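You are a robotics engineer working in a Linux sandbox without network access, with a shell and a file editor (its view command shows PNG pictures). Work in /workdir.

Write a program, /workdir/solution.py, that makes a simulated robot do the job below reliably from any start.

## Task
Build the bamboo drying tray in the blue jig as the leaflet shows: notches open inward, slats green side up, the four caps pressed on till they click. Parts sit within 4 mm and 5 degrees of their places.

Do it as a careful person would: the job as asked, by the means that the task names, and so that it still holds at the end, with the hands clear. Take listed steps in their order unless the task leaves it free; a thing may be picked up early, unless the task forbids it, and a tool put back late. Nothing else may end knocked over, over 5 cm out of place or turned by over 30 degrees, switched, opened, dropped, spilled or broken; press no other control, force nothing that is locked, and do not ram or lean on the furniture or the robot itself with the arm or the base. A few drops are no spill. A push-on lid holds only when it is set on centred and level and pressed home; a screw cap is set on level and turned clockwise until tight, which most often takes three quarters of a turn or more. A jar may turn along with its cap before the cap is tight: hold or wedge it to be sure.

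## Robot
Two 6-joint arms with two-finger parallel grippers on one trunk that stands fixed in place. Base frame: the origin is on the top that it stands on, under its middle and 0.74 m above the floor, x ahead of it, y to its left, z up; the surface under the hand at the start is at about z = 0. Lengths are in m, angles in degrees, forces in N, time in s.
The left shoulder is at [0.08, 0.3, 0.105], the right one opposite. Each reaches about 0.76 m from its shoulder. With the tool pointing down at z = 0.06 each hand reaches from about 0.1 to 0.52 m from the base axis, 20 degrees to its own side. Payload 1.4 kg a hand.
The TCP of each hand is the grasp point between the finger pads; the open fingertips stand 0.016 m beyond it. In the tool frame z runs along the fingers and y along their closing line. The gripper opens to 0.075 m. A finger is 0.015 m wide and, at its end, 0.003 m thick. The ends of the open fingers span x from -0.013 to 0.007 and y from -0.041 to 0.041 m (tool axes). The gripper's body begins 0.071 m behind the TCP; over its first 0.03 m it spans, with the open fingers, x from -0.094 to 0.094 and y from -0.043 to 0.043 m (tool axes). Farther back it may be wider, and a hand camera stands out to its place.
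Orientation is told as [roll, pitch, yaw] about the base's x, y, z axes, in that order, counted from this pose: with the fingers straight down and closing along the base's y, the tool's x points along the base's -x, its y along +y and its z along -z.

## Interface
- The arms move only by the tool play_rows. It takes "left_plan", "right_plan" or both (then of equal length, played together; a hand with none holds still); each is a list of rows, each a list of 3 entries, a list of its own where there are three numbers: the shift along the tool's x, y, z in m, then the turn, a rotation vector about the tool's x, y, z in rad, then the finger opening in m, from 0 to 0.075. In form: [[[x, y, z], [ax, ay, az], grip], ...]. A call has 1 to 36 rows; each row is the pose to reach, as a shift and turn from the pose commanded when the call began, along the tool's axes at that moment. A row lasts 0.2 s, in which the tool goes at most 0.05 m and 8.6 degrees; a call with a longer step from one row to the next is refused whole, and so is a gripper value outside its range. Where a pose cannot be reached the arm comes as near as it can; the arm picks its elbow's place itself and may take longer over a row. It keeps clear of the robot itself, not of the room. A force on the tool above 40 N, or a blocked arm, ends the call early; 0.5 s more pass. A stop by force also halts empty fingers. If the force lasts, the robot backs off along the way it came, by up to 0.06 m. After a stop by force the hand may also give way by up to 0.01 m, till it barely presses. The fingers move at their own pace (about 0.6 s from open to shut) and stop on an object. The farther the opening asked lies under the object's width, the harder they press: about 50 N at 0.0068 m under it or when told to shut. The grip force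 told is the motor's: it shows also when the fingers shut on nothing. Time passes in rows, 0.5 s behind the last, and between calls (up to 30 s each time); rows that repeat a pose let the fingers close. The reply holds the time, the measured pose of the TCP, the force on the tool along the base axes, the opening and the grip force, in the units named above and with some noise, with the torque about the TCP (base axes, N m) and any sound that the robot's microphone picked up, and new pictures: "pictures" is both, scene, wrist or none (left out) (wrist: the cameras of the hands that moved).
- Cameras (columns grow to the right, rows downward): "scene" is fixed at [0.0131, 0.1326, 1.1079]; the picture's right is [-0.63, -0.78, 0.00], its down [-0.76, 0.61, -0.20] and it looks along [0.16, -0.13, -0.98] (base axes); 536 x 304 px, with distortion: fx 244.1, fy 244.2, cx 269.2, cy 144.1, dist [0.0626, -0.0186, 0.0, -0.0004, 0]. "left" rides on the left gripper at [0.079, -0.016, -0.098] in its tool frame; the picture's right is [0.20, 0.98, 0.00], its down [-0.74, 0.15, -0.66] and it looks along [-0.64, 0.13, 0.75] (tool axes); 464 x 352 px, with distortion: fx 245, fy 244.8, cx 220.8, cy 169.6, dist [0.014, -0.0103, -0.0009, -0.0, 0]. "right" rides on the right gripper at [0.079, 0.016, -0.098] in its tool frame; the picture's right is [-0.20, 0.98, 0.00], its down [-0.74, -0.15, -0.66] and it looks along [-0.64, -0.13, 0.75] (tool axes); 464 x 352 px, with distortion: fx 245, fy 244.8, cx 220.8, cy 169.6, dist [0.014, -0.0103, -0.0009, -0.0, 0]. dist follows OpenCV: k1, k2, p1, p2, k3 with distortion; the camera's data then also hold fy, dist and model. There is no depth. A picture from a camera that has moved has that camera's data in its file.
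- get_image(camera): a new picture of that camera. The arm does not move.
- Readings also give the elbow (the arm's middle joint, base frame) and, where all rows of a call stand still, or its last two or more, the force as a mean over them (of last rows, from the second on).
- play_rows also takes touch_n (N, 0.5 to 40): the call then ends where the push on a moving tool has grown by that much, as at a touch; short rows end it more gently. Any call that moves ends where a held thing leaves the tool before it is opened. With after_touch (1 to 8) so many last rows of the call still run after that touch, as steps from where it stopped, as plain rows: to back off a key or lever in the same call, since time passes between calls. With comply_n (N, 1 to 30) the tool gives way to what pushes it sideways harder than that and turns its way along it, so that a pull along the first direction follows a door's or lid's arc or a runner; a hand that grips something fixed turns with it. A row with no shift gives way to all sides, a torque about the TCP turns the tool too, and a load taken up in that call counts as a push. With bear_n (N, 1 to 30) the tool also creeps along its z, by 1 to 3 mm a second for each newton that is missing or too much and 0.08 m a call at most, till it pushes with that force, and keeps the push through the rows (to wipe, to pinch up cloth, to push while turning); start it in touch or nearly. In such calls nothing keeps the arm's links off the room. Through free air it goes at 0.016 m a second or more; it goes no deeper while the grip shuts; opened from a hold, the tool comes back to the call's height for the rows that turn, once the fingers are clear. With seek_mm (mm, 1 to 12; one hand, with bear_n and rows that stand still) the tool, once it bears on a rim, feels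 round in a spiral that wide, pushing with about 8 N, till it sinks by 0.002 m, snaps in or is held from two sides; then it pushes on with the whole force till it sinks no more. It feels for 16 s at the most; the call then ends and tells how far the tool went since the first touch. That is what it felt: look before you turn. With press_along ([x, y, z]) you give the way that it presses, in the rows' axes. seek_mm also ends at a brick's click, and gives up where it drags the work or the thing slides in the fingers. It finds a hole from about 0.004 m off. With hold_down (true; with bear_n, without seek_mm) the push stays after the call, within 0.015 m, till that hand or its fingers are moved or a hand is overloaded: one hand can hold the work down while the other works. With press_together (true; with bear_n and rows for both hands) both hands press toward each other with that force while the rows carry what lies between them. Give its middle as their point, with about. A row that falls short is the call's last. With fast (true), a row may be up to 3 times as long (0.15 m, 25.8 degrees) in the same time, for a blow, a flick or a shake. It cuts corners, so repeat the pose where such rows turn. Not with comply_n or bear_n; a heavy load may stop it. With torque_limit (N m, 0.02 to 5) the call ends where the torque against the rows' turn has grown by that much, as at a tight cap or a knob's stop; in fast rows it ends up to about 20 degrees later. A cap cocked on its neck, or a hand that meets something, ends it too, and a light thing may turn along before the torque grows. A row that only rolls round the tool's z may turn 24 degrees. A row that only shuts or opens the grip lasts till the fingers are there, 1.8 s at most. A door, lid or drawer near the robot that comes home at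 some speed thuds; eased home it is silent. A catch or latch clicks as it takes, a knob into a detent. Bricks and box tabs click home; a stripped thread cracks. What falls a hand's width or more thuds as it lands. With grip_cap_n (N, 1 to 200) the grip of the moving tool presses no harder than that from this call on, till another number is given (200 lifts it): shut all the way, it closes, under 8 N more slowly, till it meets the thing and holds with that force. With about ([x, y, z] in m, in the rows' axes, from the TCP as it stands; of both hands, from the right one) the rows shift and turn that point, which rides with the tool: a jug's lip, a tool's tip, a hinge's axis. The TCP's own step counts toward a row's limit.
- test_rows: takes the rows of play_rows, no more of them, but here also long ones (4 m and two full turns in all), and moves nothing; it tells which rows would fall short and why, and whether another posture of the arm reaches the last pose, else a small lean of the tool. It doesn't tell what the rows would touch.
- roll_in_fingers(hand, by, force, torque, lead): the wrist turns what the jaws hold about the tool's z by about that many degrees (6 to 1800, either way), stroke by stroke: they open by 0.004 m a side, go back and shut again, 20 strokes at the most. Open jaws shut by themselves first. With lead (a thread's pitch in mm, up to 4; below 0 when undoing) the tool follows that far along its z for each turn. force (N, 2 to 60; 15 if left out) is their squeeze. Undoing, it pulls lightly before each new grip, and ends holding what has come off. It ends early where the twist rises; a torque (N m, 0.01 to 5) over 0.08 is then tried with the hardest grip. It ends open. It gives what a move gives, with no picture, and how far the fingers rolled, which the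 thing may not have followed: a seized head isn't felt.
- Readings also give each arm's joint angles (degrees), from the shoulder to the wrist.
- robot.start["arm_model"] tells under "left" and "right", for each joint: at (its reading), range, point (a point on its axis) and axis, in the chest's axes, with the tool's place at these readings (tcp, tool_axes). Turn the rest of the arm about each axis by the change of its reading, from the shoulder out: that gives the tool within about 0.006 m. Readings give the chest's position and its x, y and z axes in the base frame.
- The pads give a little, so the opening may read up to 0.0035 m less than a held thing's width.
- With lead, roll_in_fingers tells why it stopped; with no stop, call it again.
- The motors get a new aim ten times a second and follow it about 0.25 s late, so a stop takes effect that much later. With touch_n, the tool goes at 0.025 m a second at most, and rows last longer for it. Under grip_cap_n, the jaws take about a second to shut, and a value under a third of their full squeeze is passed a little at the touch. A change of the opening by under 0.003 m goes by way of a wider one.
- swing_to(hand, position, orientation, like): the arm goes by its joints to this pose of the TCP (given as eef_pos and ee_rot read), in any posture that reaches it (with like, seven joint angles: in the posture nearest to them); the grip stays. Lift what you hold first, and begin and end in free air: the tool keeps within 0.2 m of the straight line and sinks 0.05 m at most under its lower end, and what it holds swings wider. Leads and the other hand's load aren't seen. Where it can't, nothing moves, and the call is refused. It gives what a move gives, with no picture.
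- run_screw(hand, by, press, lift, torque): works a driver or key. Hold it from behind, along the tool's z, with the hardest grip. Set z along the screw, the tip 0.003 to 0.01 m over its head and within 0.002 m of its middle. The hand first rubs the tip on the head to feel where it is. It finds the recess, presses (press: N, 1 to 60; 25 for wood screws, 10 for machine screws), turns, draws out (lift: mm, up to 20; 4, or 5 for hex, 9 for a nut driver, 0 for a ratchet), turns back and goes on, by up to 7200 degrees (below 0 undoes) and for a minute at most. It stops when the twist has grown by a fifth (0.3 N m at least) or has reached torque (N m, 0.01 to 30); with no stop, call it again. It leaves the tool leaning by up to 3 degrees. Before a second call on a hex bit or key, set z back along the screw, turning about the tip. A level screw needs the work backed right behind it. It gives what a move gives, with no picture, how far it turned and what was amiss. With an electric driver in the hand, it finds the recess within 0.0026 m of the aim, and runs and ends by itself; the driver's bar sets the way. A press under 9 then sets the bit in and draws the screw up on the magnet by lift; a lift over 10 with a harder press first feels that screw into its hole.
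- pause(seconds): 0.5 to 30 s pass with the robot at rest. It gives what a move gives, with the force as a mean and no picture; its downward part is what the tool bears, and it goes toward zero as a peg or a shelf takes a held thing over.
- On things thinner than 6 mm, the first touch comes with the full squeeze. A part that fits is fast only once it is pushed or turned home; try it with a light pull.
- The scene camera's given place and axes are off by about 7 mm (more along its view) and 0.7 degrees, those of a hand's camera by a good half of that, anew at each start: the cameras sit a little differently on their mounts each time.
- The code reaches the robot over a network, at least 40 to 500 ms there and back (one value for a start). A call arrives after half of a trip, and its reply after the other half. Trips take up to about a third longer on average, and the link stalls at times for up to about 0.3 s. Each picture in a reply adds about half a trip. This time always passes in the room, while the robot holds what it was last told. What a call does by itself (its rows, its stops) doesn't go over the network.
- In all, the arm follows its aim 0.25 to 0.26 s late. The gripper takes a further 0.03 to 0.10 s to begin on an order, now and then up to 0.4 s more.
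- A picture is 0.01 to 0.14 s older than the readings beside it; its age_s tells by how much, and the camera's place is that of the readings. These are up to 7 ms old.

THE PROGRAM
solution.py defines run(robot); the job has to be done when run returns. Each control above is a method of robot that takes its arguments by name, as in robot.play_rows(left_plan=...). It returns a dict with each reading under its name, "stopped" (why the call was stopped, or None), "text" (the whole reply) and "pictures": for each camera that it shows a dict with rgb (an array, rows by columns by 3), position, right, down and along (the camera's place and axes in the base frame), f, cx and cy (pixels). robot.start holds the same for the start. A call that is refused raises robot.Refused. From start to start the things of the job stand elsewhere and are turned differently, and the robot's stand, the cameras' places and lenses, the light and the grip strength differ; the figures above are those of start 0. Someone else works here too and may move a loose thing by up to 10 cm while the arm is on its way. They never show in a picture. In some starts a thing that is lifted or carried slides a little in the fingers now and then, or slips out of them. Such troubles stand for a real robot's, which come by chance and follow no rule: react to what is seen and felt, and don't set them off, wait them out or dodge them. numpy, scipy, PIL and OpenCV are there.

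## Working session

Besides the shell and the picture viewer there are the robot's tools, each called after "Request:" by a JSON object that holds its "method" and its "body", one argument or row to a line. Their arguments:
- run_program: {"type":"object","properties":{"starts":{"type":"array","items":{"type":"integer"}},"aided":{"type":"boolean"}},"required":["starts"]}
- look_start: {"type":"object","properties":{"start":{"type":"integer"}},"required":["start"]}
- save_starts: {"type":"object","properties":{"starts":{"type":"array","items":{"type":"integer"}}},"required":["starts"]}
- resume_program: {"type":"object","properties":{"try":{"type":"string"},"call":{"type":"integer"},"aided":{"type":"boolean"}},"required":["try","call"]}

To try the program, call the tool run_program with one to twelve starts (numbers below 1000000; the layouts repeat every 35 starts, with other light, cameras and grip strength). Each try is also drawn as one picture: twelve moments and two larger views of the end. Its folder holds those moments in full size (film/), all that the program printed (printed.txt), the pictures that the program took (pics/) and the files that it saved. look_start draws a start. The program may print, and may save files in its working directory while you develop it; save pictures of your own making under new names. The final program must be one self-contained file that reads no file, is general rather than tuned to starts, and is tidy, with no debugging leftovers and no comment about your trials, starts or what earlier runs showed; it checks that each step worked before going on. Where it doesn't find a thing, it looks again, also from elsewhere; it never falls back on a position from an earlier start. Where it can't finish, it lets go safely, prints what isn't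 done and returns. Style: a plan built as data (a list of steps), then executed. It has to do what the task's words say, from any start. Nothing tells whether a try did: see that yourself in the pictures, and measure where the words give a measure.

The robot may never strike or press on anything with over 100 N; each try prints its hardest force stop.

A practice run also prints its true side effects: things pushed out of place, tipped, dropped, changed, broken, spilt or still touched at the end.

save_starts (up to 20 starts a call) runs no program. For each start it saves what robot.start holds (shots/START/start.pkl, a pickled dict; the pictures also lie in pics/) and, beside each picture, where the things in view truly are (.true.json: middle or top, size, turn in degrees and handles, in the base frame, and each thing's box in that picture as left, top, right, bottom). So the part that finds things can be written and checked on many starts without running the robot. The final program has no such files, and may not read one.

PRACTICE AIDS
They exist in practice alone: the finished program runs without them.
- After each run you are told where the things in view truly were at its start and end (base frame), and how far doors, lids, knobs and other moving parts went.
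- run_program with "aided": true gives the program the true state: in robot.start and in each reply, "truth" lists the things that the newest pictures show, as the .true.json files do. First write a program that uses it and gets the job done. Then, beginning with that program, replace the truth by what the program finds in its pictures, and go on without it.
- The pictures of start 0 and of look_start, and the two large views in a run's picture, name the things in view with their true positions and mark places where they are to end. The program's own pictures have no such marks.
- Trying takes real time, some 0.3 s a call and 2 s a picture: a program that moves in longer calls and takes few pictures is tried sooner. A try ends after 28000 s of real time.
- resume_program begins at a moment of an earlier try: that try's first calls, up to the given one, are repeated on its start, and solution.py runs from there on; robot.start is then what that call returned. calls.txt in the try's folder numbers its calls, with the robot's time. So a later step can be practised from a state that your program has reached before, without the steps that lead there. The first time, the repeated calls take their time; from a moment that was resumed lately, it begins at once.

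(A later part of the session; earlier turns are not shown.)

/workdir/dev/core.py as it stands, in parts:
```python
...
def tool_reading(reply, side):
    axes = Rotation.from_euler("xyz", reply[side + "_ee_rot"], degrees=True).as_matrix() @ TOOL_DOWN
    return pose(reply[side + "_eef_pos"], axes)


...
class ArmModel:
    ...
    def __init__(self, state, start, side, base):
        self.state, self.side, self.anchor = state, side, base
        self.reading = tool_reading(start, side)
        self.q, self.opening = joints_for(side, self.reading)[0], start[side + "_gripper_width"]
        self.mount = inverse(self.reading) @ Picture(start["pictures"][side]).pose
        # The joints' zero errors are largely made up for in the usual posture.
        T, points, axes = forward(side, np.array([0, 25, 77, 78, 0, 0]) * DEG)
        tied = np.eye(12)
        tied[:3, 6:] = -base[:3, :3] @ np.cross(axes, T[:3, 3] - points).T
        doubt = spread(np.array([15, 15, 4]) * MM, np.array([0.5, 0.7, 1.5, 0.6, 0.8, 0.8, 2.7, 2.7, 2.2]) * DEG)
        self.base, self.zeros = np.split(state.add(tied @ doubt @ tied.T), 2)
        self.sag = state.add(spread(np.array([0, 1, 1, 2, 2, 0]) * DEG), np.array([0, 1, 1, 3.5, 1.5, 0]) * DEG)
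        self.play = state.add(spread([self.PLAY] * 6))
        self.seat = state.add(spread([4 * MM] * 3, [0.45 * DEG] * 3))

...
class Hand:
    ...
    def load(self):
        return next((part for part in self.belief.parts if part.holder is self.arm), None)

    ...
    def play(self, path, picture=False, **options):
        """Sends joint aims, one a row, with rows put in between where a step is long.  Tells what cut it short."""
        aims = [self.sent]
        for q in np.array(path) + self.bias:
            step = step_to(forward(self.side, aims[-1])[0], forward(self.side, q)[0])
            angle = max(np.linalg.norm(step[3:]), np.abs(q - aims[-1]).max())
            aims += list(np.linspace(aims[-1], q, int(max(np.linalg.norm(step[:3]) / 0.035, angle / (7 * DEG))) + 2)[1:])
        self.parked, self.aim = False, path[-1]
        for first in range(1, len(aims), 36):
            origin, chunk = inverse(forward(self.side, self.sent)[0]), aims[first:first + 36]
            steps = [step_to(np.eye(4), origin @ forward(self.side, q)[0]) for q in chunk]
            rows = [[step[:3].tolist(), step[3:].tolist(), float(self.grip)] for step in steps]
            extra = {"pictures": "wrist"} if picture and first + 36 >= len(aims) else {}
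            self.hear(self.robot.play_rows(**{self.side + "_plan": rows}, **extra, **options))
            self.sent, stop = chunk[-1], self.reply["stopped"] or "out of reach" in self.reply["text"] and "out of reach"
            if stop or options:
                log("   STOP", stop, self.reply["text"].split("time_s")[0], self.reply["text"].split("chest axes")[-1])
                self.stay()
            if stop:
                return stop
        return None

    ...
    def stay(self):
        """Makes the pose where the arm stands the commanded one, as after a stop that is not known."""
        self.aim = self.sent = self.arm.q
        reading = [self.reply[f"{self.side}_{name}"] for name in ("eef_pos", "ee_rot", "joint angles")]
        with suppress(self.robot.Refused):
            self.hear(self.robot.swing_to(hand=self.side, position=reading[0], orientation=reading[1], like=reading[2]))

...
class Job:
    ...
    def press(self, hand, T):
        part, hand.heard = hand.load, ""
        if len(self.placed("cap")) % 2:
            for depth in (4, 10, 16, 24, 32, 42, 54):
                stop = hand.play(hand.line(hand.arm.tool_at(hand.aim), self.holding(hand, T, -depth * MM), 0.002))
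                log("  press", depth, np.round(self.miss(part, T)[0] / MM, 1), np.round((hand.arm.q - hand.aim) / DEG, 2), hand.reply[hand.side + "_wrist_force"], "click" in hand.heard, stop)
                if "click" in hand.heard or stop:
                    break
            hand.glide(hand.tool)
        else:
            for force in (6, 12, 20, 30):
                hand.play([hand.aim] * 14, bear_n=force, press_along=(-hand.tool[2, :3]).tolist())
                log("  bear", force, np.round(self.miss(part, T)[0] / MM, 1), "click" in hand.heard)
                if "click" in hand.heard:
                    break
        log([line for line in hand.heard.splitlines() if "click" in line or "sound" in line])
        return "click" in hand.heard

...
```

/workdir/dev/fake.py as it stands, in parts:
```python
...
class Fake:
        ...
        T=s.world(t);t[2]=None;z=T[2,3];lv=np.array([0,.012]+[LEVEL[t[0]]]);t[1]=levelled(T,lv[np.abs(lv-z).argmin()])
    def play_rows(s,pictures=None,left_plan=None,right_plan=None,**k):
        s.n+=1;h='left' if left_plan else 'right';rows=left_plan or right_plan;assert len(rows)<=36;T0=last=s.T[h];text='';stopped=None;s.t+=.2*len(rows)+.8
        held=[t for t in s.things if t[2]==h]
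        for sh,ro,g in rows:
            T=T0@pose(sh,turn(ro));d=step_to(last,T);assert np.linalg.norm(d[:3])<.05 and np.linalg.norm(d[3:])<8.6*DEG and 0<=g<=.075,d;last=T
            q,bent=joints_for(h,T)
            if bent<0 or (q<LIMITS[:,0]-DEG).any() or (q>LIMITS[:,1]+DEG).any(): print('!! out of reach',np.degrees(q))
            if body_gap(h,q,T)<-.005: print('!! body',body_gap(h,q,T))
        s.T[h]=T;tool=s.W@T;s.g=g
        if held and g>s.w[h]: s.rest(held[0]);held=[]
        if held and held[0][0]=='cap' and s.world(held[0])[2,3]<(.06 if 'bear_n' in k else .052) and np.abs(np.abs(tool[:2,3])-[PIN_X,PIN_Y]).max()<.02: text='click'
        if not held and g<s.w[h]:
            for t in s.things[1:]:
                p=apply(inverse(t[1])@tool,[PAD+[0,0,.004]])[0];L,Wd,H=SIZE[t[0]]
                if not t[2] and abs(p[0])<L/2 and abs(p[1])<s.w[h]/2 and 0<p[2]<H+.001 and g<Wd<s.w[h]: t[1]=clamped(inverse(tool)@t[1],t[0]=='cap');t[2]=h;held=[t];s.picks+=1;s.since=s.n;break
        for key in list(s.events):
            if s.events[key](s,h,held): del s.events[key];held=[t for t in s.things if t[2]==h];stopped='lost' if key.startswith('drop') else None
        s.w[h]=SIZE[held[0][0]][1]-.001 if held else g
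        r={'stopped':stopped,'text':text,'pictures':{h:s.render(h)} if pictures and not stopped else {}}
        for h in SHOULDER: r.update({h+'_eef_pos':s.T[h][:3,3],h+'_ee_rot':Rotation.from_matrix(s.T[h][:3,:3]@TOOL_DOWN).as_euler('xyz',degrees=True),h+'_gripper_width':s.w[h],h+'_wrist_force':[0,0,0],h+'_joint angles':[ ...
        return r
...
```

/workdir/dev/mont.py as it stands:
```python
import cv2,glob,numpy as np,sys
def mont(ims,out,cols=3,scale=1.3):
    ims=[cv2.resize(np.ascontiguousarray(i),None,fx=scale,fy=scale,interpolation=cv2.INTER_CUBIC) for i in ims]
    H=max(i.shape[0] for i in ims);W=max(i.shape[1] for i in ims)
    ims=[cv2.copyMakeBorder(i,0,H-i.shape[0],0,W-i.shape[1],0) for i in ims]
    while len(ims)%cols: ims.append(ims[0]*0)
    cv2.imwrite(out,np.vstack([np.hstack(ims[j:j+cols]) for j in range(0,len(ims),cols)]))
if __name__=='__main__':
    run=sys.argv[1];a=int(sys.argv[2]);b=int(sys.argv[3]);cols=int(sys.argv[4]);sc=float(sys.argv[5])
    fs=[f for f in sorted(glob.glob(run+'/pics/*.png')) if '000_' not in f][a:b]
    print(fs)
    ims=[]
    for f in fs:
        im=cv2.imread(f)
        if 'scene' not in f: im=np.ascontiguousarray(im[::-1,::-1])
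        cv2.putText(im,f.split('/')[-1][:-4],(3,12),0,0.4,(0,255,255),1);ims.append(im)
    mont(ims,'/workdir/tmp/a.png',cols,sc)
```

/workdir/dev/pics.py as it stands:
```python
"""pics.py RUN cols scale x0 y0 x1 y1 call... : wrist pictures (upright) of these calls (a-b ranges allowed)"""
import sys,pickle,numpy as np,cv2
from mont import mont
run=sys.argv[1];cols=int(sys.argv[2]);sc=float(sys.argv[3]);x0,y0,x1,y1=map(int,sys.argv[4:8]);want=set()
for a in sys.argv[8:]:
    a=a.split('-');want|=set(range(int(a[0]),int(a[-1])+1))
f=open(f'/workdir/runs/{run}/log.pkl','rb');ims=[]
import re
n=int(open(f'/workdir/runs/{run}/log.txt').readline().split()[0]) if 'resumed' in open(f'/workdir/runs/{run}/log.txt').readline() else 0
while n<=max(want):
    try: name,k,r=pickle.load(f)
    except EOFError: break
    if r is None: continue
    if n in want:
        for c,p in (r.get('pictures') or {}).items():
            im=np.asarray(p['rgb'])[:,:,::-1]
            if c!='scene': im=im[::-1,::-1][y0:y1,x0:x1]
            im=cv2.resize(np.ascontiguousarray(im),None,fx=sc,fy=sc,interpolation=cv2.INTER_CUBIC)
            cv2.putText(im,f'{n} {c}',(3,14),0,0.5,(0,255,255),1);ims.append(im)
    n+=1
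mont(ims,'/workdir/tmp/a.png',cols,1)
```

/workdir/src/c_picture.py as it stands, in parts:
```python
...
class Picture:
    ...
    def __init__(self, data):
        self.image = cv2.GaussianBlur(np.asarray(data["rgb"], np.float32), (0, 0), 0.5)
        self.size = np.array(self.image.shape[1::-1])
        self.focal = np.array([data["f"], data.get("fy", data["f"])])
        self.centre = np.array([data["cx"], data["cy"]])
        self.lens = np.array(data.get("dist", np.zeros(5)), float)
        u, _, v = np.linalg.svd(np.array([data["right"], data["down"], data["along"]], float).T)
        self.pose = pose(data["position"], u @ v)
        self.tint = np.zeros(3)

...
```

View /workdir/tmp/a.png

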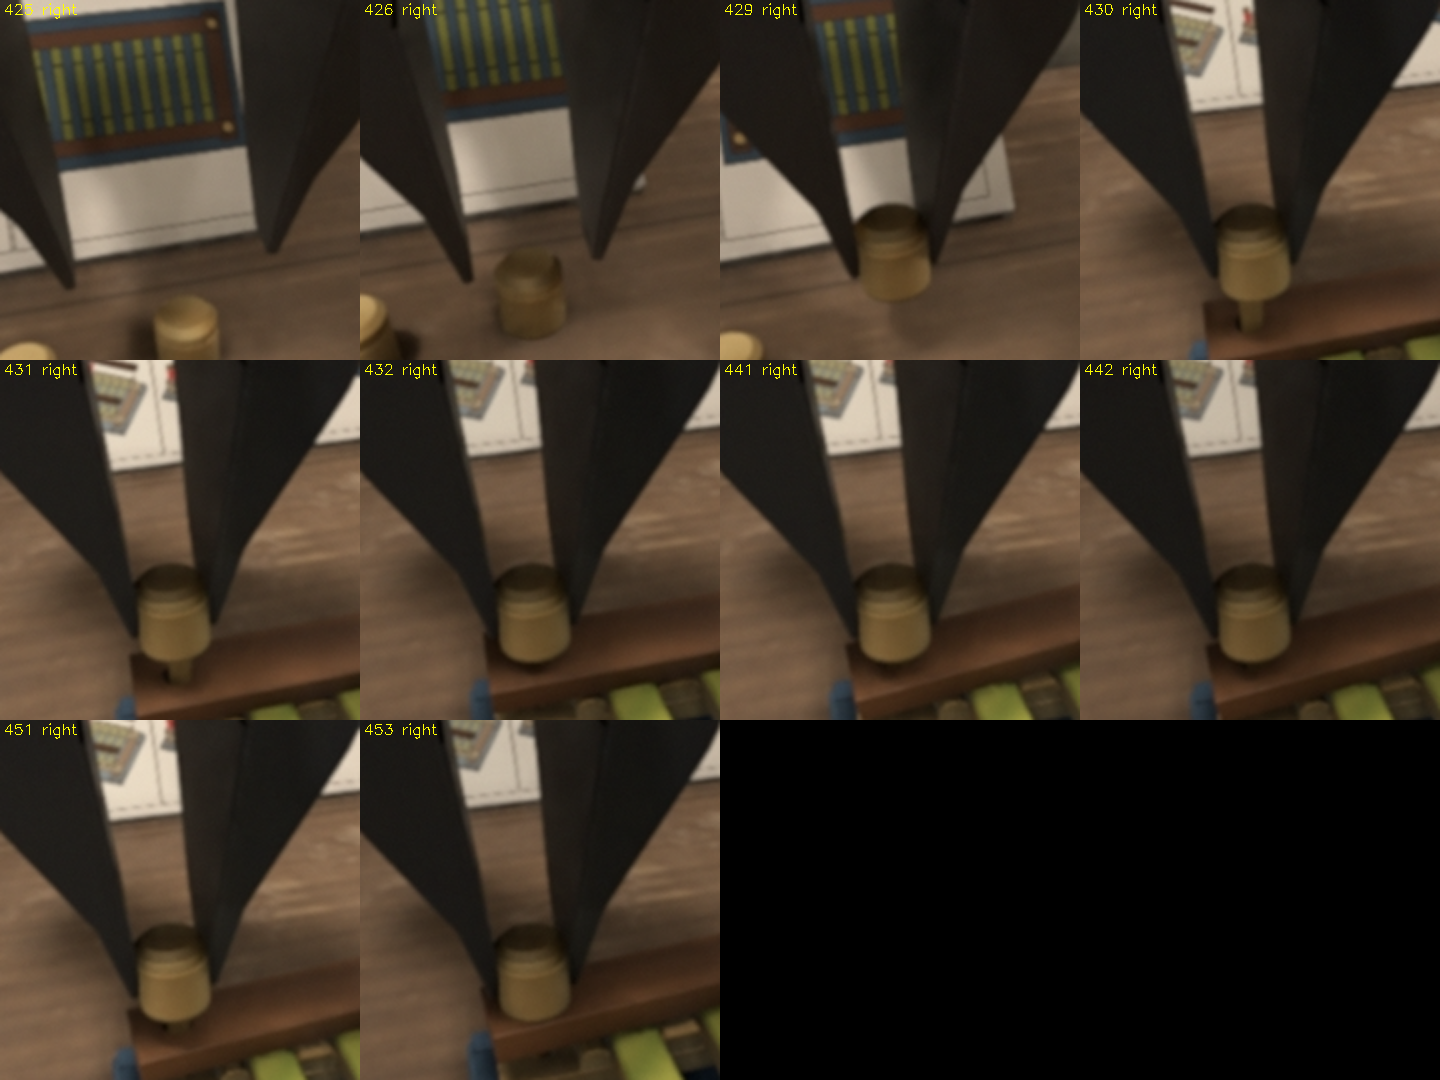

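```bash
cd /workdir && cat > dev/raw.py <<'E'
"""raw.py RUN a b [full]: readings of calls a..b"""
import sys,pickle,numpy as np
run=sys.argv[1];a,b=int(sys.argv[2]),int(sys.argv[3])
l=open(f'/workdir/runs/{run}/log.txt').readline();n=int(l.split()[0]) if 'resumed' in l else 0
f=open(f'/workdir/runs/{run}/log.pkl','rb')
while n<=b:
    try: name,k,r=pickle.load(f)
    except EOFError: break
    if r is None: continue
    if n>=a:
        s='left' if 'left_plan' in k or k.get('hand')=='left' else 'right'
        extra={x:v for x,v in k.items() if 'plan' not in x and x not in('position','orientation','like','hand','pictures')}
        print(n,name,s,r.get('time_s'),r.get(s+'_eef_pos'),r.get(s+'_ee_rot'),r.get(s+'_wrist_force'),r.get(s+'_gripper_width'),r.get(s+'_grasp_force'),extra,'|',r['text'].split('time_s')[0].strip()[:200],'|',r['text'].split('chest axes')[-1].split('\n',1)[-1][:200].replace('\n',' / ') )
        if len(sys.argv)>4: print(r['text'])
    n+=1
E
python3 dev/raw.py 012_start7 431 453; python3 dev/raw.py 012_start20 529 540;  python3 dev/raw.py 012_start20 531 531 f; awk '$1>=431 && $1<=453' runs/012_start7/log.txt | grep settle
```

```text
431 play_rows right 1967.1 [0.4055, 0.0306, 0.0923] [2.2, -11.7, -0.7] [3.8, 4.0, 2.1] 0.0168 53.0 {} |  | : [[1.0, 0.0, 0.0], [0.0, 1.0, 0.0], [0.0, 0.0, 1.0]]
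432 play_rows right 1971.5 [0.4056, 0.0304, 0.082] [2.0, -11.4, -0.6] [2.8, 1.8, 2.5] 0.0168 53.0 {} |  | : [[1.0, 0.0, 0.0], [0.0, 1.0, 0.0], [0.0, 0.0, 1.0]]
433 play_rows right 1975.2 [0.4055, 0.0304, 0.0753] [2.6, -12.0, -0.7] [4.5, 3.8, 8.3] 0.0168 52.9 {'bear_n': 6, 'press_along': [0.19982223496077592, -0.0016184594645526, 0.979830829788613]} |  | : [[1.0, 0.0, 0.0001], [0.0, 1.0, 0.0], [-0.0001, 0.0, 1.0]]
434 swing_to right 1976.1 [0.4058, 0.0301, 0.0768] [2.6, -12.1, -0.8] [4.6, 4.3, 3.8] 0.0168 52.7 {} |  | : [[1.0, 0.0, 0.0], [0.0, 1.0, 0.0], [0.0, 0.0, 1.0]]
435 play_rows right 1979.7 [0.4054, 0.0307, 0.0729] [4.0, -13.3, -1.0] [2.6, 3.3, 12.6] 0.0168 53.2 {'bear_n': 12, 'press_along': [0.21248329059231777, -0.012085137291255814, 0.9770899654974009]} |  | : [[1.0, 0.0, 0.0002], [0.0, 1.0, 0.0], [-0.0002, 0.0, 1.0]]
436 swing_to right 1980.6 [0.4054, 0.0292, 0.0758] [4.1, -13.5, -1.1] [-6.3, -5.1, -2.4] 0.0168 52.9 {} |  | : [[1.0, 0.0, 0.0], [0.0, 1.0, 0.0], [0.0, 0.0, 1.0]]
437 play_rows right 1984.2 [0.4048, 0.0313, 0.0716] [6.1, -15.5, -1.2] [-0.3, -0.4, 16.9] 0.0168 52.7 {'bear_n': 20, 'press_along': [0.23671864678441784, -0.037055546963569774, 0.970871345083263]} |  | : [[1.0, 0.0, 0.0002], [0.0, 1.0, 0.0], [-0.0002, 0.0, 1.0]]
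438 swing_to right 1985.2 [0.4047, 0.0305, 0.0749] [6.0, -15.7, -1.2] [4.0, 3.3, 4.3] 0.0168 52.5 {} |  | : [[1.0, 0.0, 0.0001], [0.0, 1.0, 0.0], [-0.0001, 0.0, 1.0]]
439 play_rows right 1988.7 [0.4042, 0.0313, 0.0704] [8.9, -18.4, -1.6] [-5.2, -5.1, 23.7] 0.0168 53.1 {'bear_n': 30, 'press_along': [0.2741448358906403, -0.06786574940011998, 0.9592908052373138]} |  | : [[1.0, 0.0, 0.0003], [0.0, 1.0, 0.0], [-0.0003, 0.0, 1.0]]
440 swing_to right 1989.8 [0.4039, 0.0298, 0.0751] [8.9, -18.6, -1.4] [0.0, -1.2, 2.5] 0.0168 53.3 {} |  | : [[1.0, 0.0, 0.0001], [0.0, 1.0, 0.0], [-0.0001, 0.0, 1.0]]
441 play_rows right 1994.8 [0.4059, 0.0302, 0.0836] [1.6, -10.8, -0.8] [-0.9, -1.3, -2.3] 0.0168 53.3 {} |  | : [[1.0, 0.0, 0.0], [0.0, 1.0, 0.0], [0.0, 0.0, 1.0]]
442 play_rows right 1999.0 [0.4057, 0.0304, 0.0831] [1.9, -11.0, -0.8] [-4.7, -4.8, -2.1] 0.0168 53.0 {} |  | : [[1.0, 0.0, 0.0], [0.0, 1.0, 0.0], [0.0, 0.0, 1.0]]
443 play_rows right 2002.9 [0.4057, 0.0304, 0.074] [2.4, -11.4, -0.9] [4.8, 3.9, 7.6] 0.0168 52.8 {'bear_n': 6, 'press_along': [0.19479018918538177, 0.0003888156700269394, 0.9808448557338199]} |  | : [[1.0, 0.0, 0.0001], [0.0, 1.0, 0.0], [-0.0001, 0.0, 1.0]]
444 swing_to right 2003.8 [0.4052, 0.0305, 0.0749] [2.4, -11.5, -0.9] [-2.3, -2.4, -0.6] 0.0168 53.1 {} |  | : [[1.0, 0.0, 0.0], [0.0, 1.0, 0.0], [0.0, 0.0, 1.0]]
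445 play_rows right 2007.3 [0.4055, 0.0307, 0.0729] [3.9, -13.0, -1.2] [1.7, 2.1, 11.1] 0.0168 53.1 {'bear_n': 12, 'press_along': [0.20326333647935876, -0.007746127958151332, 0.979093465173236]} |  | : [[1.0, 0.0, 0.0001], [0.0, 1.0, 0.0], [-0.0001, 0.0, 1.0]]
446 swing_to right 2008.3 [0.4062, 0.0293, 0.0748] [3.9, -13.1, -1.3] [-3.0, -2.6, 0.8] 0.0168 52.8 {} |  | : [[1.0, 0.0, 0.0], [0.0, 1.0, 0.0], [0.0, 0.0, 1.0]]
447 play_rows right 2011.9 [0.4045, 0.0313, 0.0715] [6.1, -15.1, -1.6] [0.5, 0.1, 17.6] 0.0168 53.0 {'bear_n': 20, 'press_along': [0.23070028729696654, -0.033012256665450004, 0.9724646874570569]} |  | : [[1.0, 0.0, 0.0002], [0.0, 1.0, 0.0], [-0.0002, 0.0, 1.0]]
448 swing_to right 2012.9 [0.4053, 0.0296, 0.0746] [6.1, -15.3, -1.7] [0.2, -0.9, 1.5] 0.0168 53.3 {} |  | : [[1.0, 0.0, 0.0001], [0.0, 1.0, 0.0], [-0.0001, 0.0, 1.0]]
449 play_rows right 2016.5 [0.4041, 0.0313, 0.0705] [8.9, -18.0, -2.3] [-3.2, -2.7, 23.4] 0.0168 53.1 {'bear_n': 30, 'press_along': [0.26813909691552945, -0.06918230796342996, 0.9608929352275297]} |  | : [[1.0, 0.0, 0.0003], [0.0, 1.0, 0.0], [-0.0003, 0.0, 1.0]]
450 swing_to right 2017.5 [0.4043, 0.0295, 0.0751] [8.9, -18.2, -2.3] [2.5, 2.0, 4.7] 0.0168 52.7 {} |  | : [[1.0, 0.0, 0.0001], [0.0, 1.0, 0.0], [-0.0001, 0.0, 1.0]]
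451 play_rows right 2022.5 [0.4049, 0.0303, 0.0904] [1.8, -10.5, -0.7] [2.5, 2.4, 0.7] 0.0168 53.2 {} |  | : [[1.0, 0.0, 0.0], [0.0, 1.0, 0.0], [0.0, 0.0, 1.0]]
452 play_rows right 2026.7 [0.4059, 0.0297, 0.0977] [2.4, -11.3, -1.0] [-6.0, -5.9, -1.6] 0.0168 52.8 {} |  | : [[1.0, 0.0, 0.0], [0.0, 1.0, 0.0], [0.0, 0.0, 1.0]]
453 play_rows right 2030.9 [0.4064, 0.0298, 0.0786] [1.9, -10.7, -0.8] [-0.4, -1.2, -0.7] 0.0168 52.9 {} |  | : [[1.0, 0.0, 0.0], [0.0, 1.0, 0.0], [0.0, 0.0, 1.0]]
529 play_rows right 2411.1 [0.4023, -0.0717, 0.0925] [1.6, -20.9, -0.7] [0.6, 0.1, 0.6] 0.0164 50.3 {} |  | : [[1.0, 0.0, 0.0], [0.0, 1.0, 0.0], [0.0, 0.0, 1.0]]
530 play_rows right 2415.8 [0.4031, -0.0718, 0.0806] [1.6, -21.1, -0.9] [-0.9, 0.4, -0.4] 0.0164 49.8 {} |  | : [[1.0, 0.0, 0.0], [0.0, 1.0, 0.0], [0.0, 0.0, 1.0]]
531 play_rows right 2419.9 [0.4025, -0.0715, 0.0765] [1.8, -21.3, -0.9] [3.7, 3.0, 6.9] 0.0164 50.4 {'bear_n': 6, 'press_along': [0.36772345558280756, -0.003229999747096391, 0.9299295819124546]} |  | heard: snap
532 swing_to right 2420.9 [0.4025, -0.0716, 0.0772] [1.8, -21.3, -0.9] [0.5, 1.0, 1.6] 0.0164 50.2 {} |  | : [[1.0, 0.0, 0.0], [0.0, 1.0, 0.0], [0.0, 0.0, 1.0]]
533 play_rows right 2424.4 [0.4024, -0.0714, 0.0755] [2.6, -22.5, -1.2] [0.0, 0.9, 12.3] 0.0165 49.6 {'bear_n': 12, 'press_along': [0.3708102637760383, -0.006231436044187597, 0.9286877394922215]} |  | : [[1.0, 0.0, 0.0002], [0.0, 1.0, 0.0], [-0.0002, 0.0, 1.0]]
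534 swing_to right 2425.4 [0.4022, -0.0717, 0.0772] [2.6, -22.6, -1.1] [2.3, 2.1, 2.0] 0.0165 49.8 {} |  | : [[1.0, 0.0, 0.0], [0.0, 1.0, 0.0], [0.0, 0.0, 1.0]]
535 play_rows right 2428.9 [0.4023, -0.0712, 0.0743] [3.8, -25.0, -1.4] [-3.8, -0.3, 19.1] 0.0166 50.3 {'bear_n': 20, 'press_along': [0.3914148445085415, -0.018224045324477727, 0.920033860067316]} |  | : [[1.0, 0.0, 0.0002], [0.0, 1.0, 0.0], [-0.0002, 0.0, 1.0]]
536 swing_to right 2429.9 [0.4025, -0.0722, 0.0768] [3.7, -25.2, -1.2] [-1.6, -1.0, 1.5] 0.0166 50.0 {} |  | : [[1.0, 0.0, 0.0], [0.0, 1.0, 0.0], [0.0, 0.0, 1.0]]
537 play_rows right 2433.4 [0.4026, -0.0712, 0.0692] [4.6, -28.7, -1.0] [-7.9, -3.7, 26.3] 0.0166 49.6 {'bear_n': 30, 'press_along': [0.4327345993689771, -0.03402613231941355, 0.9008790089841989]} |  | : [[1.0, 0.0, 0.0003], [0.0, 1.0, -0.0001], [-0.0003, 0.0001, 1.0]]
538 swing_to right 2434.5 [0.4028, -0.0722, 0.0758] [4.7, -29.4, -0.9] [-3.4, -1.9, 2.0] 0.0166 49.7 {} |  | : [[1.0, 0.0, 0.0001], [0.0, 1.0, 0.0], [-0.0001, 0.0, 1.0]]
539 play_rows right 2439.0 [0.4023, -0.0713, 0.088] [1.3, -21.1, -0.7] [0.4, -0.3, -1.5] 0.0163 50.7 {} |  | : [[1.0, 0.0, 0.0], [0.0, 1.0, 0.0], [0.0, 0.0, 1.0]]
540 play_rows right 2441.1 [0.4022, -0.0719, 0.0889] [1.2, -21.0, -0.7] [-1.6, -0.6, -1.8] 0.0248 0.1 {} |  | : [[1.0, 0.0, 0.0], [0.0, 1.0, 0.0], [0.0, 0.0, 1.0]]
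531 play_rows right 2419.9 [0.4025, -0.0715, 0.0765] [1.8, -21.3, -0.9] [3.7, 3.0, 6.9] 0.0164 50.4 {'bear_n': 6, 'press_along': [0.36772345558280756, -0.003229999747096391, 0.9299295819124546]} |  | heard: snap
time_s: 2419.9
left_eef_pos: [0.2606, 0.2996, 0.21]
left_ee_rot: [-0.1, -25.2, 0.2]
left_wrist_force: [-0.3, 1.1, 0.4]
left_mean force: [-0.16, -0.04, 0.09]
left_moment: [0.0, 0.03, 0.01]
left_gripper_width: 0.0195
left_grasp_force: 0.0
left_joint angles: [0.0, -25.2, 0.0, 105.0, 75.0, 90.0, 0.2]
left_elbow: [-0.0339, 0.3003, 0.3422]
right_eef_pos: [0.4025, -0.0715, 0.0765]
right_ee_rot: [1.8, -21.3, -0.9]
right_wrist_force: [3.7, 3.0, 6.9]
right_mean force: [2.13, 2.11, 6.63]
right_moment: [-0.09, 0.17, -0.06]
right_gripper_width: 0.0164
right_grasp_force: 50.4
right_joint angles: [34.7, 22.1, 0.0, 89.0, 50.4, 100.7, 33.5]
right_elbow: [0.1554, -0.2343, 0.3479]
right joints allow a turn about the tool's z of: [80.0, -160.0]
chest position: [0.0, -0.0001, 0.1049]
chest axes: [[1.0, 0.0, 0.0001], [0.0, 1.0, 0.0], [-0.0001, 0.0, 1.0]]
heard: snap
 431   1967  2647|    settle [-0.03 -0.2   0.31 -0.31 -0.01 -0.02] [0.8 0.4 1.2]
 432   1972  2656|    settle [ 0.05 -0.18 -0.23  0.17 -0.09 -0.08] [0.1 0.3 2.8]
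 441   1995  2714|    settle [-0.04 -0.02  1.63 -1.3  -0.05  0.11] [ 0.5 -0.1 -6.8]
 442   1999  2724|    settle [ 0.02  0.33 -1.49  1.04  0.04  0.04] [-0.   0.5  4.1]
 451   2022  2775|    settle [-0.01  0.44 -0.82  0.67  0.24 -0.  ] [-0.7  0.1  0. ]
 452   2027  2781|    settle [ 0.01 -0.26 -0.93  0.68  0.1   0.09] [-0.2  0.3  6.5]
 453   2031  2789|    settle [-0.06  0.46 -0.7   0.43  0.18 -0.07] [ 0.1  0.1 -0.4]
```

```bash
cd /workdir && for s in 2 20 11 7; do echo == $s; grep -E "\| the |TROUBLE" runs/012_start$s/log.txt | awk '$1<530' | sed 's/ of the jig//; s/the //' | cut -c1-150 | head -64; done | head -175
```

```text
== 2
  28    154   231| batten at x = +0.000, y = +0.132: left cost 0.1 tilt 20 at 0.038 swing 0 opening 0.037 final True from [ 0.167  0.038 -0.   ]
  44    246   324| batten at x = +0.000, y = -0.132: left cost 3.1 tilt 20 at 0.003 swing 0 opening 0.037 final False from [ 0.108  0.189 -0.   ]
  56    293   380| batten at x = +0.000, y = -0.132: right cost 0.5 tilt 20 at 0.038 swing 0 opening 0.033 final True from [-0.037 -0.064  0.012]
  70    348   440| rail at x = +0.072, y = +0.000: right cost 0.5 tilt 20 at -0.075 swing 0 opening 0.035 final True from [ 0.053 -0.259  0.   ]
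  85    413   540| rail at x = -0.072, y = +0.000: right cost 3.6 tilt 0 at -0.002 swing 0 opening 0.035 final False from [-0.048 -0.195 -0.   ]
  95    456   618| TROUBLE rail is not where it was laid down
 267   1602  1920| rail at x = -0.072, y = +0.000: right cost 0.4 tilt 20 at 0.075 swing 0 opening 0.035 final True from [ 0.163 -0.113  0.   ]
 268   1628  1939| TROUBLE rail is not where it was
 306   1848  2212| rail at x = -0.072, y = +0.000: right cost 0.4 tilt 20 at 0.075 swing 0 opening 0.035 final True from [ 0.165 -0.111  0.   ]
 308   1889  2243| TROUBLE rail is not where it was
== 20
  31    158   234| batten at x = +0.000, y = +0.132: right cost 0.1 tilt 20 at -0.038 swing 0 opening 0.037 final True from [ 0.155  0.032 -0.   ]
  46    248   328| batten at x = +0.000, y = -0.132: right cost 0.4 tilt 28 at -0.021 swing 0 opening 0.037 final True from [ 0.217  0.081 -0.   ]
  61    313   409| rail at x = +0.072, y = +0.000: right cost 0.4 tilt 20 at -0.075 swing 0 opening 0.035 final True from [ 0.017 -0.242 -0.   ]
  76    380   495| rail at x = -0.072, y = +0.000: right cost 2.6 tilt 10 at 0.019 swing 0 opening 0.035 final True from [ 0.045 -0.197  0.   ]
  92    445   608| slat at x = +0.000, y = -0.108: right cost 0.1 tilt 10 at -0.024 swing 0 opening 0.073 final True from [-0.068  0.272  0.   ]
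 119    574   800| slat at x = +0.000, y = -0.108: right cost 1.0 tilt 28 at -0.009 swing 0 opening 0.073 final True from [-0.068  0.275  0.   ]
 133    629   859| slat at x = +0.000, y = -0.081: right cost 0.1 tilt 10 at -0.024 swing 0 opening 0.073 final True from [ 0.037  0.274 -0.   ]
 163    770  1051| slat at x = +0.000, y = -0.081: right cost 1.2 tilt 28 at -0.009 swing 0 opening 0.055 final True from [0.037 0.276 0.   ]
 193    901  1253| slat at x = +0.000, y = -0.054: right cost 0.3 tilt 10 at -0.042 swing 0 opening 0.073 final True from [ 0.101  0.271 -0.   ]
 200    930  1277| TROUBLE right arm was stopped: stopped in row 9 (right hand): the held thing left the tool; the commanded pose is now the measured 
 211    974  1362| slat at x = +0.000, y = -0.054: right cost 2.7 tilt 28 at 0.016 swing 0 opening 0.073 final True from [0.101 0.27  0.   ]
 242   1148  1601| slat at x = +0.000, y = -0.054: right cost 3.3 tilt 10 at -0.024 swing 0 opening 0.073 final True from [0.103 0.267 0.   ]
 273   1287  1808| slat at x = +0.000, y = -0.054: right cost 3.4 tilt 28 at 0.044 swing 0 opening 0.073 final True from [0.099 0.268 0.   ]
 299   1397  1957| slat at x = +0.000, y = -0.027: right cost 0.2 tilt 28 at -0.009 swing 0 opening 0.073 final True from [-0.191  0.295  0.   ]
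 314   1460  2033| slat at x = +0.000, y = +0.000: right cost 0.4 tilt 10 at -0.024 swing 0 opening 0.073 final True from [-0.18   0.127  0.   ]
 343   1592  2239| slat at x = +0.000, y = +0.000: right cost 1.5 tilt 28 at -0.009 swing 0 opening 0.073 final True from [-0.18  0.13  0.  ]
 356   1643  2315| slat at x = +0.000, y = +0.027: right cost 2.4 tilt 36 at -0.045 swing 0 opening 0.073 final True from [0.198 0.273 0.   ]
 373   1715  2409| slat at x = +0.000, y = +0.054: left cost 3.3 tilt 42 at 0.011 swing 0 opening 0.073 final False from [ 0.319  0.297 -0.   ]
 383   1764  2468| slat at x = +0.000, y = +0.054: right cost 0.1 tilt 20 at 0.026 swing 0 opening 0.073 final True from [-0.001  0.283  0.   ]
 397   1823  2540| slat at x = +0.000, y = +0.081: right cost 3.6 tilt 0 at 0.022 swing 0 opening 0.015 final True from [-0.     0.167  0.   ]
 423   1933  2717| slat at x = +0.000, y = +0.108: right cost 3.9 tilt 47 at -0.047 swing 0 opening 0.073 final False from [0.265 0.195 0.   ]
 435   1984  2772| slat at x = +0.000, y = +0.108: right cost 0.1 tilt 20 at -0.026 swing 0 opening 0.073 final True from [0.052 0.257 0.   ]
 465   2118  2963| slat at x = +0.000, y = +0.108: right cost 1.5 tilt 28 at -0.009 swing 0 opening 0.073 final True from [0.054 0.26  0.   ]
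 477   2167  3018| strip at x = +0.072, y = +0.000: right cost 0.6 tilt 28 at -0.076 swing 0 opening 0.035 final True from [-0.035 -0.305 -0.001]
 492   2232  3097| strip at x = -0.072, y = +0.000: right cost 0.6 tilt 28 at 0.076 swing 0 opening 0.035 final True from [ 0.236 -0.291 -0.001]
 494   2245  3110| TROUBLE strip is not where it was
 504   2279  3185| strip at x = -0.072, y = +0.000: right cost 0.8 tilt 28 at 0.094 swing 0 opening 0.035 final True from [ 0.247 -0.347 -0.   ]
 521   2374  3310| cap at x = +0.072, y = +0.132: right cost 0.0 tilt 20 at -0.003 swing 0 opening 0.031 final True from [ 0.232 -0.055 -0.   ]
== 11
  31    142   213| batten at x = +0.000, y = +0.132: right cost 0.1 tilt 20 at -0.038 swing 0 opening 0.037 final True from [ 0.156  0.019 -0.   ]
  48    237   312| batten at x = +0.000, y = -0.132: right cost 0.3 tilt 10 at -0.036 swing 0 opening 0.037 final True from [ 0.207  0.03  -0.   ]
  62    298   387| rail at x = +0.072, y = +0.000: right cost 0.5 tilt 20 at -0.075 swing 0 opening 0.035 final True from [ 0.141 -0.205 -0.   ]
  79    366   476| rail at x = -0.072, y = +0.000: right cost 0.8 tilt 10 at -0.091 swing 0 opening 0.035 final True from [ 0.019 -0.257 -0.   ]
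  98    444   607| slat at x = +0.000, y = -0.108: right cost 0.1 tilt 20 at -0.026 swing 0 opening 0.073 final True from [-0.044  0.316 -0.   ]
 131    592   818| slat at x = +0.000, y = -0.108: right cost 1.4 tilt 28 at -0.009 swing 0 opening 0.073 final True from [-0.041  0.319  0.   ]
 150    665   907| slat at x = +0.000, y = -0.081: right cost 0.1 tilt 20 at -0.026 swing 0 opening 0.073 final True from [0.042 0.304 0.   ]
 165    726   974| slat at x = +0.000, y = -0.054: right cost 0.1 tilt 20 at -0.026 swing 0 opening 0.073 final True from [-0.222  0.171  0.   ]
 172    758  1013| TROUBLE slat is no longer seen in the hand
 181    797  1080| slat at x = +0.000, y = -0.054: right cost 2.9 tilt 20 at -0.026 swing 0 opening 0.022 final True from [ 0.001 -0.056  0.036]
 210    945  1333| slat at x = +0.000, y = -0.054: right cost 3.9 tilt 28 at -0.009 swing 0 opening 0.073 final True from [ 0.017 -0.06   0.036]
 215    964  1359| TROUBLE slat is no longer seen in the hand
 224    999  1423| slat at x = +0.000, y = -0.054: right cost 0.3 tilt 10 at 0.024 swing 0 opening 0.073 final True from [ 0.01  -0.09   0.044]
 232   1046  1471| TROUBLE right arm was stopped: stopped in row 8 (right hand): the held thing left the tool; the commanded pose is now the measured 
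 241   1088  1541| slat at x = +0.000, y = -0.054: right cost 0.3 tilt 10 at -0.024 swing 0 opening 0.073 final True from [ 0.002 -0.09   0.044]
 254   1156  1620| slat at x = +0.000, y = -0.027: right cost 0.6 tilt 10 at -0.024 swing 0 opening 0.073 final True from [-0.192  0.302  0.   ]
 283   1288  1815| slat at x = +0.000, y = -0.027: right cost 2.1 tilt 28 at -0.009 swing 0 opening 0.073 final True from [-0.191  0.303  0.   ]
 296   1337  1877| slat at x = +0.000, y = +0.000: right cost 1.8 tilt 10 at -0.024 swing 0 opening 0.033 final True from [0.154 0.258 0.   ]
 309   1388  1939| slat at x = +0.000, y = +0.027: right cost 0.1 tilt 10 at -0.024 swing 0 opening 0.073 final True from [0.117 0.207 0.   ]
 341   1528  2160| slat at x = +0.000, y = +0.027: right cost 0.7 tilt 0 at 0.022 swing 0 opening 0.073 final True from [0.119 0.208 0.   ]
 373   1662  2380| slat at x = +0.000, y = +0.027: right cost 1.0 tilt 28 at -0.009 swing 0 opening 0.073 final True from [0.123 0.209 0.   ]
 388   1720  2454| slat at x = +0.000, y = +0.054: right cost 3.4 tilt 36 at -0.045 swing 0 opening 0.073 final True from [ 0.221  0.292 -0.   ]
 404   1785  2542| slat at x = +0.000, y = +0.081: right cost 7.5 tilt 0 at -0.048 swing -15 opening 0.073 final True from [-0.173  0.006  0.   ]
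 411   1809  2571| TROUBLE right arm was stopped: stopped in row 8 (right hand): the held thing left the tool; the commanded pose is now the measured 
 452   2048  2892| slat at x = +0.000, y = +0.081: left cost 15.4 tilt 51 at 0.073 swing 15 opening 0.073 final False from [ 0.396  0.267 -0.   ]
 462   2117  2951| slat at x = +0.000, y = +0.081: right cost 0.1 tilt 20 at -0.026 swing 0 opening 0.073 final True from [ 0.151  0.14  -0.   ]
== 7
  30    164   225| batten at x = +0.000, y = +0.132: right cost 0.1 tilt 20 at -0.038 swing 0 opening 0.037 final True from [ 0.145  0.022 -0.   ]
  49    271   341| batten at x = +0.000, y = -0.132: right cost 0.2 tilt 28 at -0.021 swing 0 opening 0.037 final True from [ 0.209  0.07  -0.   ]
  61    321   403| rail at x = +0.072, y = +0.000: right cost 0.6 tilt 20 at -0.075 swing 0 opening 0.035 final True from [ 0.045 -0.249  0.   ]
  82    414   536| rail at x = -0.072, y = +0.000: right cost 3.8 tilt 0 at 0.020 swing 0 opening 0.035 final False from [-0.024 -0.204 -0.   ]
  92    459   608| rail at x = -0.072, y = +0.000: left cost 0.4 tilt 20 at -0.075 swing 0 opening 0.035 final True from [ 0.162  0.071 -0.   ]
 111    544   746| slat at x = +0.000, y = -0.108: left cost 3.1 tilt 20 at 0.008 swing 0 opening 0.073 final False from [ 0.205  0.266 -0.   ]
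 122    596   791| slat at x = +0.000, y = -0.108: right cost 0.1 tilt 20 at -0.026 swing 0 opening 0.073 final True from [-0.161  0.109  0.   ]
 145    695   910| slat at x = +0.000, y = -0.081: left cost 3.2 tilt 0 at 0.021 swing 0 opening 0.073 final False from [-0.029  0.371 -0.   ]
 155    742   954| slat at x = +0.000, y = -0.081: right cost 0.3 tilt 10 at 0.042 swing 0 opening 0.073 final True from [-0.147  0.154  0.   ]
 157    755   966| TROUBLE slat has been moved
 159    761   970| slat at x = +0.000, y = -0.081: right cost 0.4 tilt 20 at 0.043 swing 0 opening 0.055 final True from [-0.134  0.161  0.   ]
 189    899  1191| TROUBLE slat is no longer seen in the hand
 199    945  1301| slat at x = +0.000, y = -0.081: right cost 0.5 tilt 20 at -0.043 swing 0 opening 0.073 final True from [-0.039 -0.077  0.033]
 223   1075  1472| slat at x = +0.000, y = -0.054: right cost 0.9 tilt 28 at -0.044 swing 0 opening 0.073 final True from [-0.219  0.208  0.   ]
 237   1135  1545| slat at x = +0.000, y = -0.027: right cost 2.3 tilt 28 at -0.044 swing 0 opening 0.033 final True from [0.049 0.258 0.   ]
 271   1291  1757| slat at x = +0.000, y = -0.027: left cost 3.8 tilt 0 at 0.057 swing 0 opening 0.043 final False from [0.051 0.26  0.   ]
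 281   1337  1809| slat at x = +0.000, y = -0.027: right cost 0.2 tilt 20 at -0.026 swing 0 opening 0.055 final True from [-0.142  0.131  0.   ]
 300   1417  1914| slat at x = +0.000, y = +0.000: left cost 0.7 tilt 20 at 0.026 swing 0 opening 0.073 final True from [ 0.091  0.275 -0.   ]
 316   1486  1993| slat at x = +0.000, y = +0.027: left cost 1.3 tilt 20 at 0.043 swing 0 opening 0.043 final True from [-0.072  0.257  0.   ]
 331   1546  2073| slat at x = +0.000, y = +0.054: left cost 0.1 tilt 20 at 0.026 swing 0 opening 0.073 final True from [-0.034  0.254  0.   ]
 345   1603  2145| slat at x = +0.000, y = +0.081: left cost 4.3 tilt 42 at -0.046 swing 0 opening 0.073 final True from [ 0.301  0.371 -0.   ]
 359   1663  2225| slat at x = +0.000, y = +0.108: left cost 6.4 tilt 47 at 0.073 swing 0 opening 0.073 final False from [ 0.266  0.052 -0.   ]
 369   1705  2277| slat at x = +0.000, y = +0.108: left cost 0.1 tilt 20 at 0.026 swing 0 opening 0.073 final True from [0.238 0.354 0.   ]
 384   1766  2361| strip at x = +0.072, y = +0.000: right cost 0.6 tilt 28 at -0.076 swing 0 opening 0.035 final True from [ 0.039 -0.301 -0.001]
 400   1832  2446| strip at x = -0.072, y = +0.000: right cost 0.6 tilt 28 at -0.076 swing 0 opening 0.035 final True from [ 0.045 -0.352 -0.   ]
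 424   1932  2599| cap at x = +0.072, y = +0.132: right cost 0.0 tilt 20 at -0.003 swing 0 opening 0.031 final True from [ 0.257 -0.156 -0.   ]
 508   2191  3110| cap at x = +0.072, y = +0.132: right cost 0.0 tilt 20 at -0.001 swing 0 opening 0.031 final True from [ 0.235 -0.158 -0.   ]
```

```bash
cd /workdir && for s in 2 20 11 7; do echo == $s; grep -E "in hand" runs/012_start$s/log.txt | python3 -c "
import sys,re
for l in sys.stdin:
    v=[float(x) for x in re.findall(r'-?\d+\.\d*',l.split('in hand')[1])]
    if max(map(abs,v[:3]))>1.5 or max(map(abs,v[3:]))>1.5: print(l.rstrip())
"; done
```

```text
== 2
== 20
 240   1144  1595|    in hand [-1.5  1.  -2.5  0.5  2.   0.5]
 306   1426  1985|    in hand [-0.8  0.   1.8 -0.7 -0.1 -0.2]
 361   1668  2340|    in hand [-2.  -0.2 -0.2 -0.1 -0.1  0.2]
 442   2014  2806|    in hand [ 1.6  0.5 -3.2  0.4  1.   0.5]
== 11
 105    477   649|    in hand [ 2.8  0.2  3.  -0.   7.6  0.1]
 186    836  1121|    in hand [ 2.9  0.1 -6.7 -0.3  1.8 -0.4]
 194    876  1206|    in hand [ 1.   0.4 -2.2  0.3  0.5  0.3]
 394   1745  2483|    in hand [-2.1 -0.1 -0.5 -0.1 -0.1 -0. ]
== 7
  89    447   585|    in hand [-0.4  0.   3.3 -0.1 -2.8 -0.2]
 128    623   812|    in hand [ 0.4  0.1 -1.7  0.2  0.3  0.1]
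 168    801  1027|    in hand [ 3.6 -0.2  1.3  0.1  3.6  0.2]
 172    819  1057|    in hand [ 4.9 -0.1 -0.1  0.1  3.4  0.2]
 175    834  1083|    in hand [ 4.1 -0.3  0.7  0.   3.7  0.1]
 179    852  1113|    in hand [ 5.1  0.  -2.   0.2  3.7 -0. ]
 180    857  1124|    in hand [ 6.3 -0.1 -3.4 -0.2  0.  -0.1]
 182    866  1141|    in hand [ 1.3 -0.2  1.1  0.1  3.9  0. ]
 185    880  1165|    in hand [ 1.1 -0.2  0.8 -0.1  3.4  0.2]
 287   1363  1837|    in hand [ 0.8  0.  -1.7  0.3  0.3  0.2]
 429   1956  2627|    in hand [-0.4 -0.4 -1.5 -0.  -7.8 -0. ]
 517   2235  3179|    in hand [-0.4 -0.1  4.6 -0.1 -2.9  0. ]
 526   2259  3241|    in hand [ 1.4 -0.4  0.6 -0.2  1.8  0.1]
 573   2400  3540|    in hand [-4.7 -0.2  4.6 -0.3 -2.3  0.1]
 595   2467  3700|    in hand [-3.3 -0.1  0.7 -0.1 -4.7  0. ]
 596   2473  3710|    in hand [ 0.1  0.  -0.5 -0.1 -1.8  0. ]
 628   2625  3890|    in hand [-1.5 -0.4  2.9 -0.1 -0.4  0. ]
 651   2733  4166|    in hand [ 5.8 -0.  -0.1 -0.  -0.8  0. ]
 709   3001  4509|    in hand [-0.2  0.2  5.9  0.   4.  -0. ]
 727   3101  4677|    in hand [ 2.5 -0.2 -0.1  0.1 -2.1 -0. ]
 749   3207  4943|    in hand [ 6.4 -0.2 -2.8 -0.   0.7  0. ]
```

```bash
cd /workdir && awk '$1>=92 && $1<=133' runs/012_start20/log.txt | grep -v "settle\|in hand" | cut -c17-200 | tr '\n' ' ' | sed 's/|  */| /g' | fold -w 220; echo; echo; awk '$1>=193 && $1<=299' runs/012_start20/log.txt | grep  "the slat\|down\|result" | cut -c1-5,17-120 | tr '\n' ' ' | sed 's/|  */| /g' | fold -w 220
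```

```text
2| look 0.83 [0.8] 662 2| result True [[-0.3, -0.2, -0.0], [0.9, -0.2, 0.0]] 8| the slat at x = +0.000, y = -0.108 of the jig: right cost 0.1 tilt 10 at -0.024 swing 0 opening 0.073 final True from [-0.068  0.272  0.   ]
 1| look 0.87 [0.94] 294 7| look 0.89 [0.92] 323 1| at grasp [ 0.1 -0.3  1.4  0.  -0.1 -0.1] 4| width 0.0118 8| look 0.82 [0.9] 200 1| look 0.85 [0.88] 133 0| look 0.86 [0.88] 135 0| miss [[-0.2, -0.6, 10.5], [-0.2, -0.7
, 9.9]] 6| miss [[-0.2, -0.5, 11.1], [-0.2, -0.2, 10.8]] 6| look 0.73 [0.86] 103 6| down 0 [[4.7, 0.1, 2.8], [4.6, -0.5, 8.0]] 5| look 0.86 [0.89] 136 5| miss [[-0.7, 0.3, 10.7], [-0.7, 0.0, 11.0]] 2| miss [[-0.2, 0.1, 1
0.9], [-0.2, 0.3, 10.9]] 1| look 0.72 [0.84] 94 1| down 0 [[4.4, -0.2, 3.1], [4.3, -0.4, 7.9]] 1| look 0.83 [0.86] 140 1| miss [[-0.0, -0.5, 10.8], [-0.0, -0.5, 11.6]] 1| look 0.82 [0.86] 93 1| down 0 [[4.8, 0.2, 3.3], [
4.8, -0.5, 8.2]] 8| look 0.83 [0.87] 140 8| miss [[0.1, -0.1, 10.9], [0.1, -0.5, 11.0]] 6| look 0.83 [0.87] 84 6| down 0 [[4.0, 0.3, 3.6], [4.0, -0.4, 8.0]] 3| look 0.84 [0.89] 138 3| miss [[-0.8, 0.2, 11.0], [-0.8, 0.5,
 11.6]] 7| miss [[0.5, -0.3, 11.0], [0.5, 0.2, 11.3]] 3| look 0.83 [0.84] 80 3| down 0 [[3.2, 0.4, 4.1], [3.2, 0.1, 8.0]] 0| look 0.84 [0.89] 147 0| miss [[0.1, -0.1, 10.8], [0.1, -0.2, 10.8]] 6| look 0.81 [0.85] 154 6| 
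down 0 [[2.9, 0.2, 4.0], [2.8, 0.2, 7.4]] 3| look 0.84 [0.9] 144 3| miss [[-0.2, 0.3, 10.1], [-0.2, 0.3, 9.7]] 9| look 0.83 [0.83] 74 9| down 0 [[3.5, 0.2, 3.8], [3.5, 0.3, 6.9]] 9| look 0.82 [0.89] 207 5| look 0.80 [0.8
8] 207 5| down 0 [[0.8, 2.7, 3.5], [0.6, 2.6, 5.6]] 9| look 0.85 [0.92] 332 0| the slat at x = +0.000, y = -0.108 of the jig: right cost 1.0 tilt 28 at -0.009 swing 0 opening 0.073 final True from [-0.068  0.275  0.   ] 
4| look 0.79 [0.91] 229 8| look 0.78 [0.86] 257 1| at grasp [-0.   1.7  2.6  0.3 -0.   0.1] 3| at grasp again [ 1.   2.1 -0.2  0.4 -0.5  0.1] 4| width 0.0121 8| look 0.80 [0.89] 230 7| look 0.82 [0.68, 0.67] 227 3| look 
0.83 [0.65, 0.64] 216 3| miss [[0.3, -0.2, 11.6], [0.3, -1.3, 11.4]] 7| miss [[-0.3, 0.2, 11.0], [-0.3, 0.3, 10.9]] 5| look 0.81 [0.68, 0.67] 206 5| down 0 [[1.1, 0.1, -0.0], [1.0, -0.2, 1.4]] 0| look 0.84 [0.75] 156 0| 
result True [[1.0, -0.0, 0.0], [1.0, -0.3, 0.0]] 6| look 0.76 [0.9] 396 6| result True [[0.3, -0.1, 0.0], [0.3, -0.5, 0.0]] 9| the slat at x = +0.000, y = -0.081 of the jig: right cost 0.1 tilt 10 at -0.024 swing 0 openi
ng 0.073 final True from [ 0.037  0.274 -0.   ] 

 193 8| result True [[1.5, -0.6, 0.0], [1.5, -0.7, 0.0]]  193 3| the slat at x = +0.000, y = -0.054 of the jig: right cost 0.3 tilt 10 at -0.042 swing 0 opening 0.073  211 2| the slat at x = +0.000, y = -0.054 of the jig
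: right cost 2.7 tilt 28 at 0.016 swing 0 opening 0.073   223 7| down 0 [[7.6, 0.9, 3.3], [7.5, 0.7, 9.7]]  225 7| down 0 [[8.4, 1.3, 3.6], [8.3, 1.1, 9.6]]  227 5| down 0 [[8.0, 1.1, 3.5], [7.9, 0.7, 9.5]]  230 8| down 
0 [[8.1, 0.9, 3.3], [8.0, 1.0, 9.4]]  232 3| down 0 [[9.0, 0.8, 3.0], [8.8, 0.4, 9.3]]  236 8| down 0 [[8.4, 0.5, 3.3], [8.3, 0.5, 9.2]]  238 7| down 0 [[8.6, 1.2, 2.9], [8.5, 0.7, 9.1]]  240 5| down 0 [[-1.5, 1.1, 6.2],
 [0.3, 0.8, 0.9]]  242 1| the slat at x = +0.000, y = -0.054 of the jig: right cost 3.3 tilt 10 at -0.024 swing 0 opening 0.073  252 9| down 0 [[4.0, 0.4, 3.4], [4.0, -0.3, 8.3]]  255 1| down 0 [[3.9, 0.5, 3.1], [3.8, 0.
1, 8.2]]  258 3| down 0 [[3.7, 0.6, 3.0], [3.6, 0.1, 7.4]]  261 6| down 0 [[3.6, 0.3, 3.3], [3.5, 0.2, 6.9]]  263 1| down 0 [[2.3, 0.5, 3.5], [2.3, -0.0, 6.1]]  266 2| down 0 [[3.4, 0.5, 3.2], [3.3, 0.2, 5.8]]  268 9| do
wn 0 [[3.3, 0.4, 2.6], [3.2, 0.2, 5.5]]  271 2| down 0 [[-3.4, -1.9, 2.1], [-3.8, -1.8, 0.4]]  273 8| the slat at x = +0.000, y = -0.054 of the jig: right cost 3.4 tilt 28 at 0.044 swing 0 opening 0.073   284 4| down 0 [
[6.5, 0.6, 3.7], [6.4, 0.7, 9.1]]  286 9| down 0 [[7.1, 0.7, 3.0], [6.9, 0.0, 9.1]]  288 3| down 0 [[7.5, 0.9, 3.2], [7.4, 0.8, 9.1]]  291 2| down 0 [[7.1, 0.9, 3.7], [7.0, 1.2, 9.0]]  293 7| down 0 [[6.4, 1.1, 4.0], [6.
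3, 0.4, 8.7]]  295 2| down 0 [[1.3, 0.4, -0.1], [1.3, 0.3, 1.1]]  297 8| result True [[1.3, 0.2, 0.0], [1.3, -0.0, 0.0]]  299 5| result True [[1.0, -0.1, 0.0], [1.0, 0.0, 0.0]]  299 7| the slat at x = +0.000, y = -0.027 
of the jig: right cost 0.2 tilt 28 at -0.009 swing 0 opening 0.073 
```

```bash
cd /workdir/dev && python3 pics.py 012_start20 3 1.5 80 70 400 300 93-101 120-131
```

```text
(no output)
```

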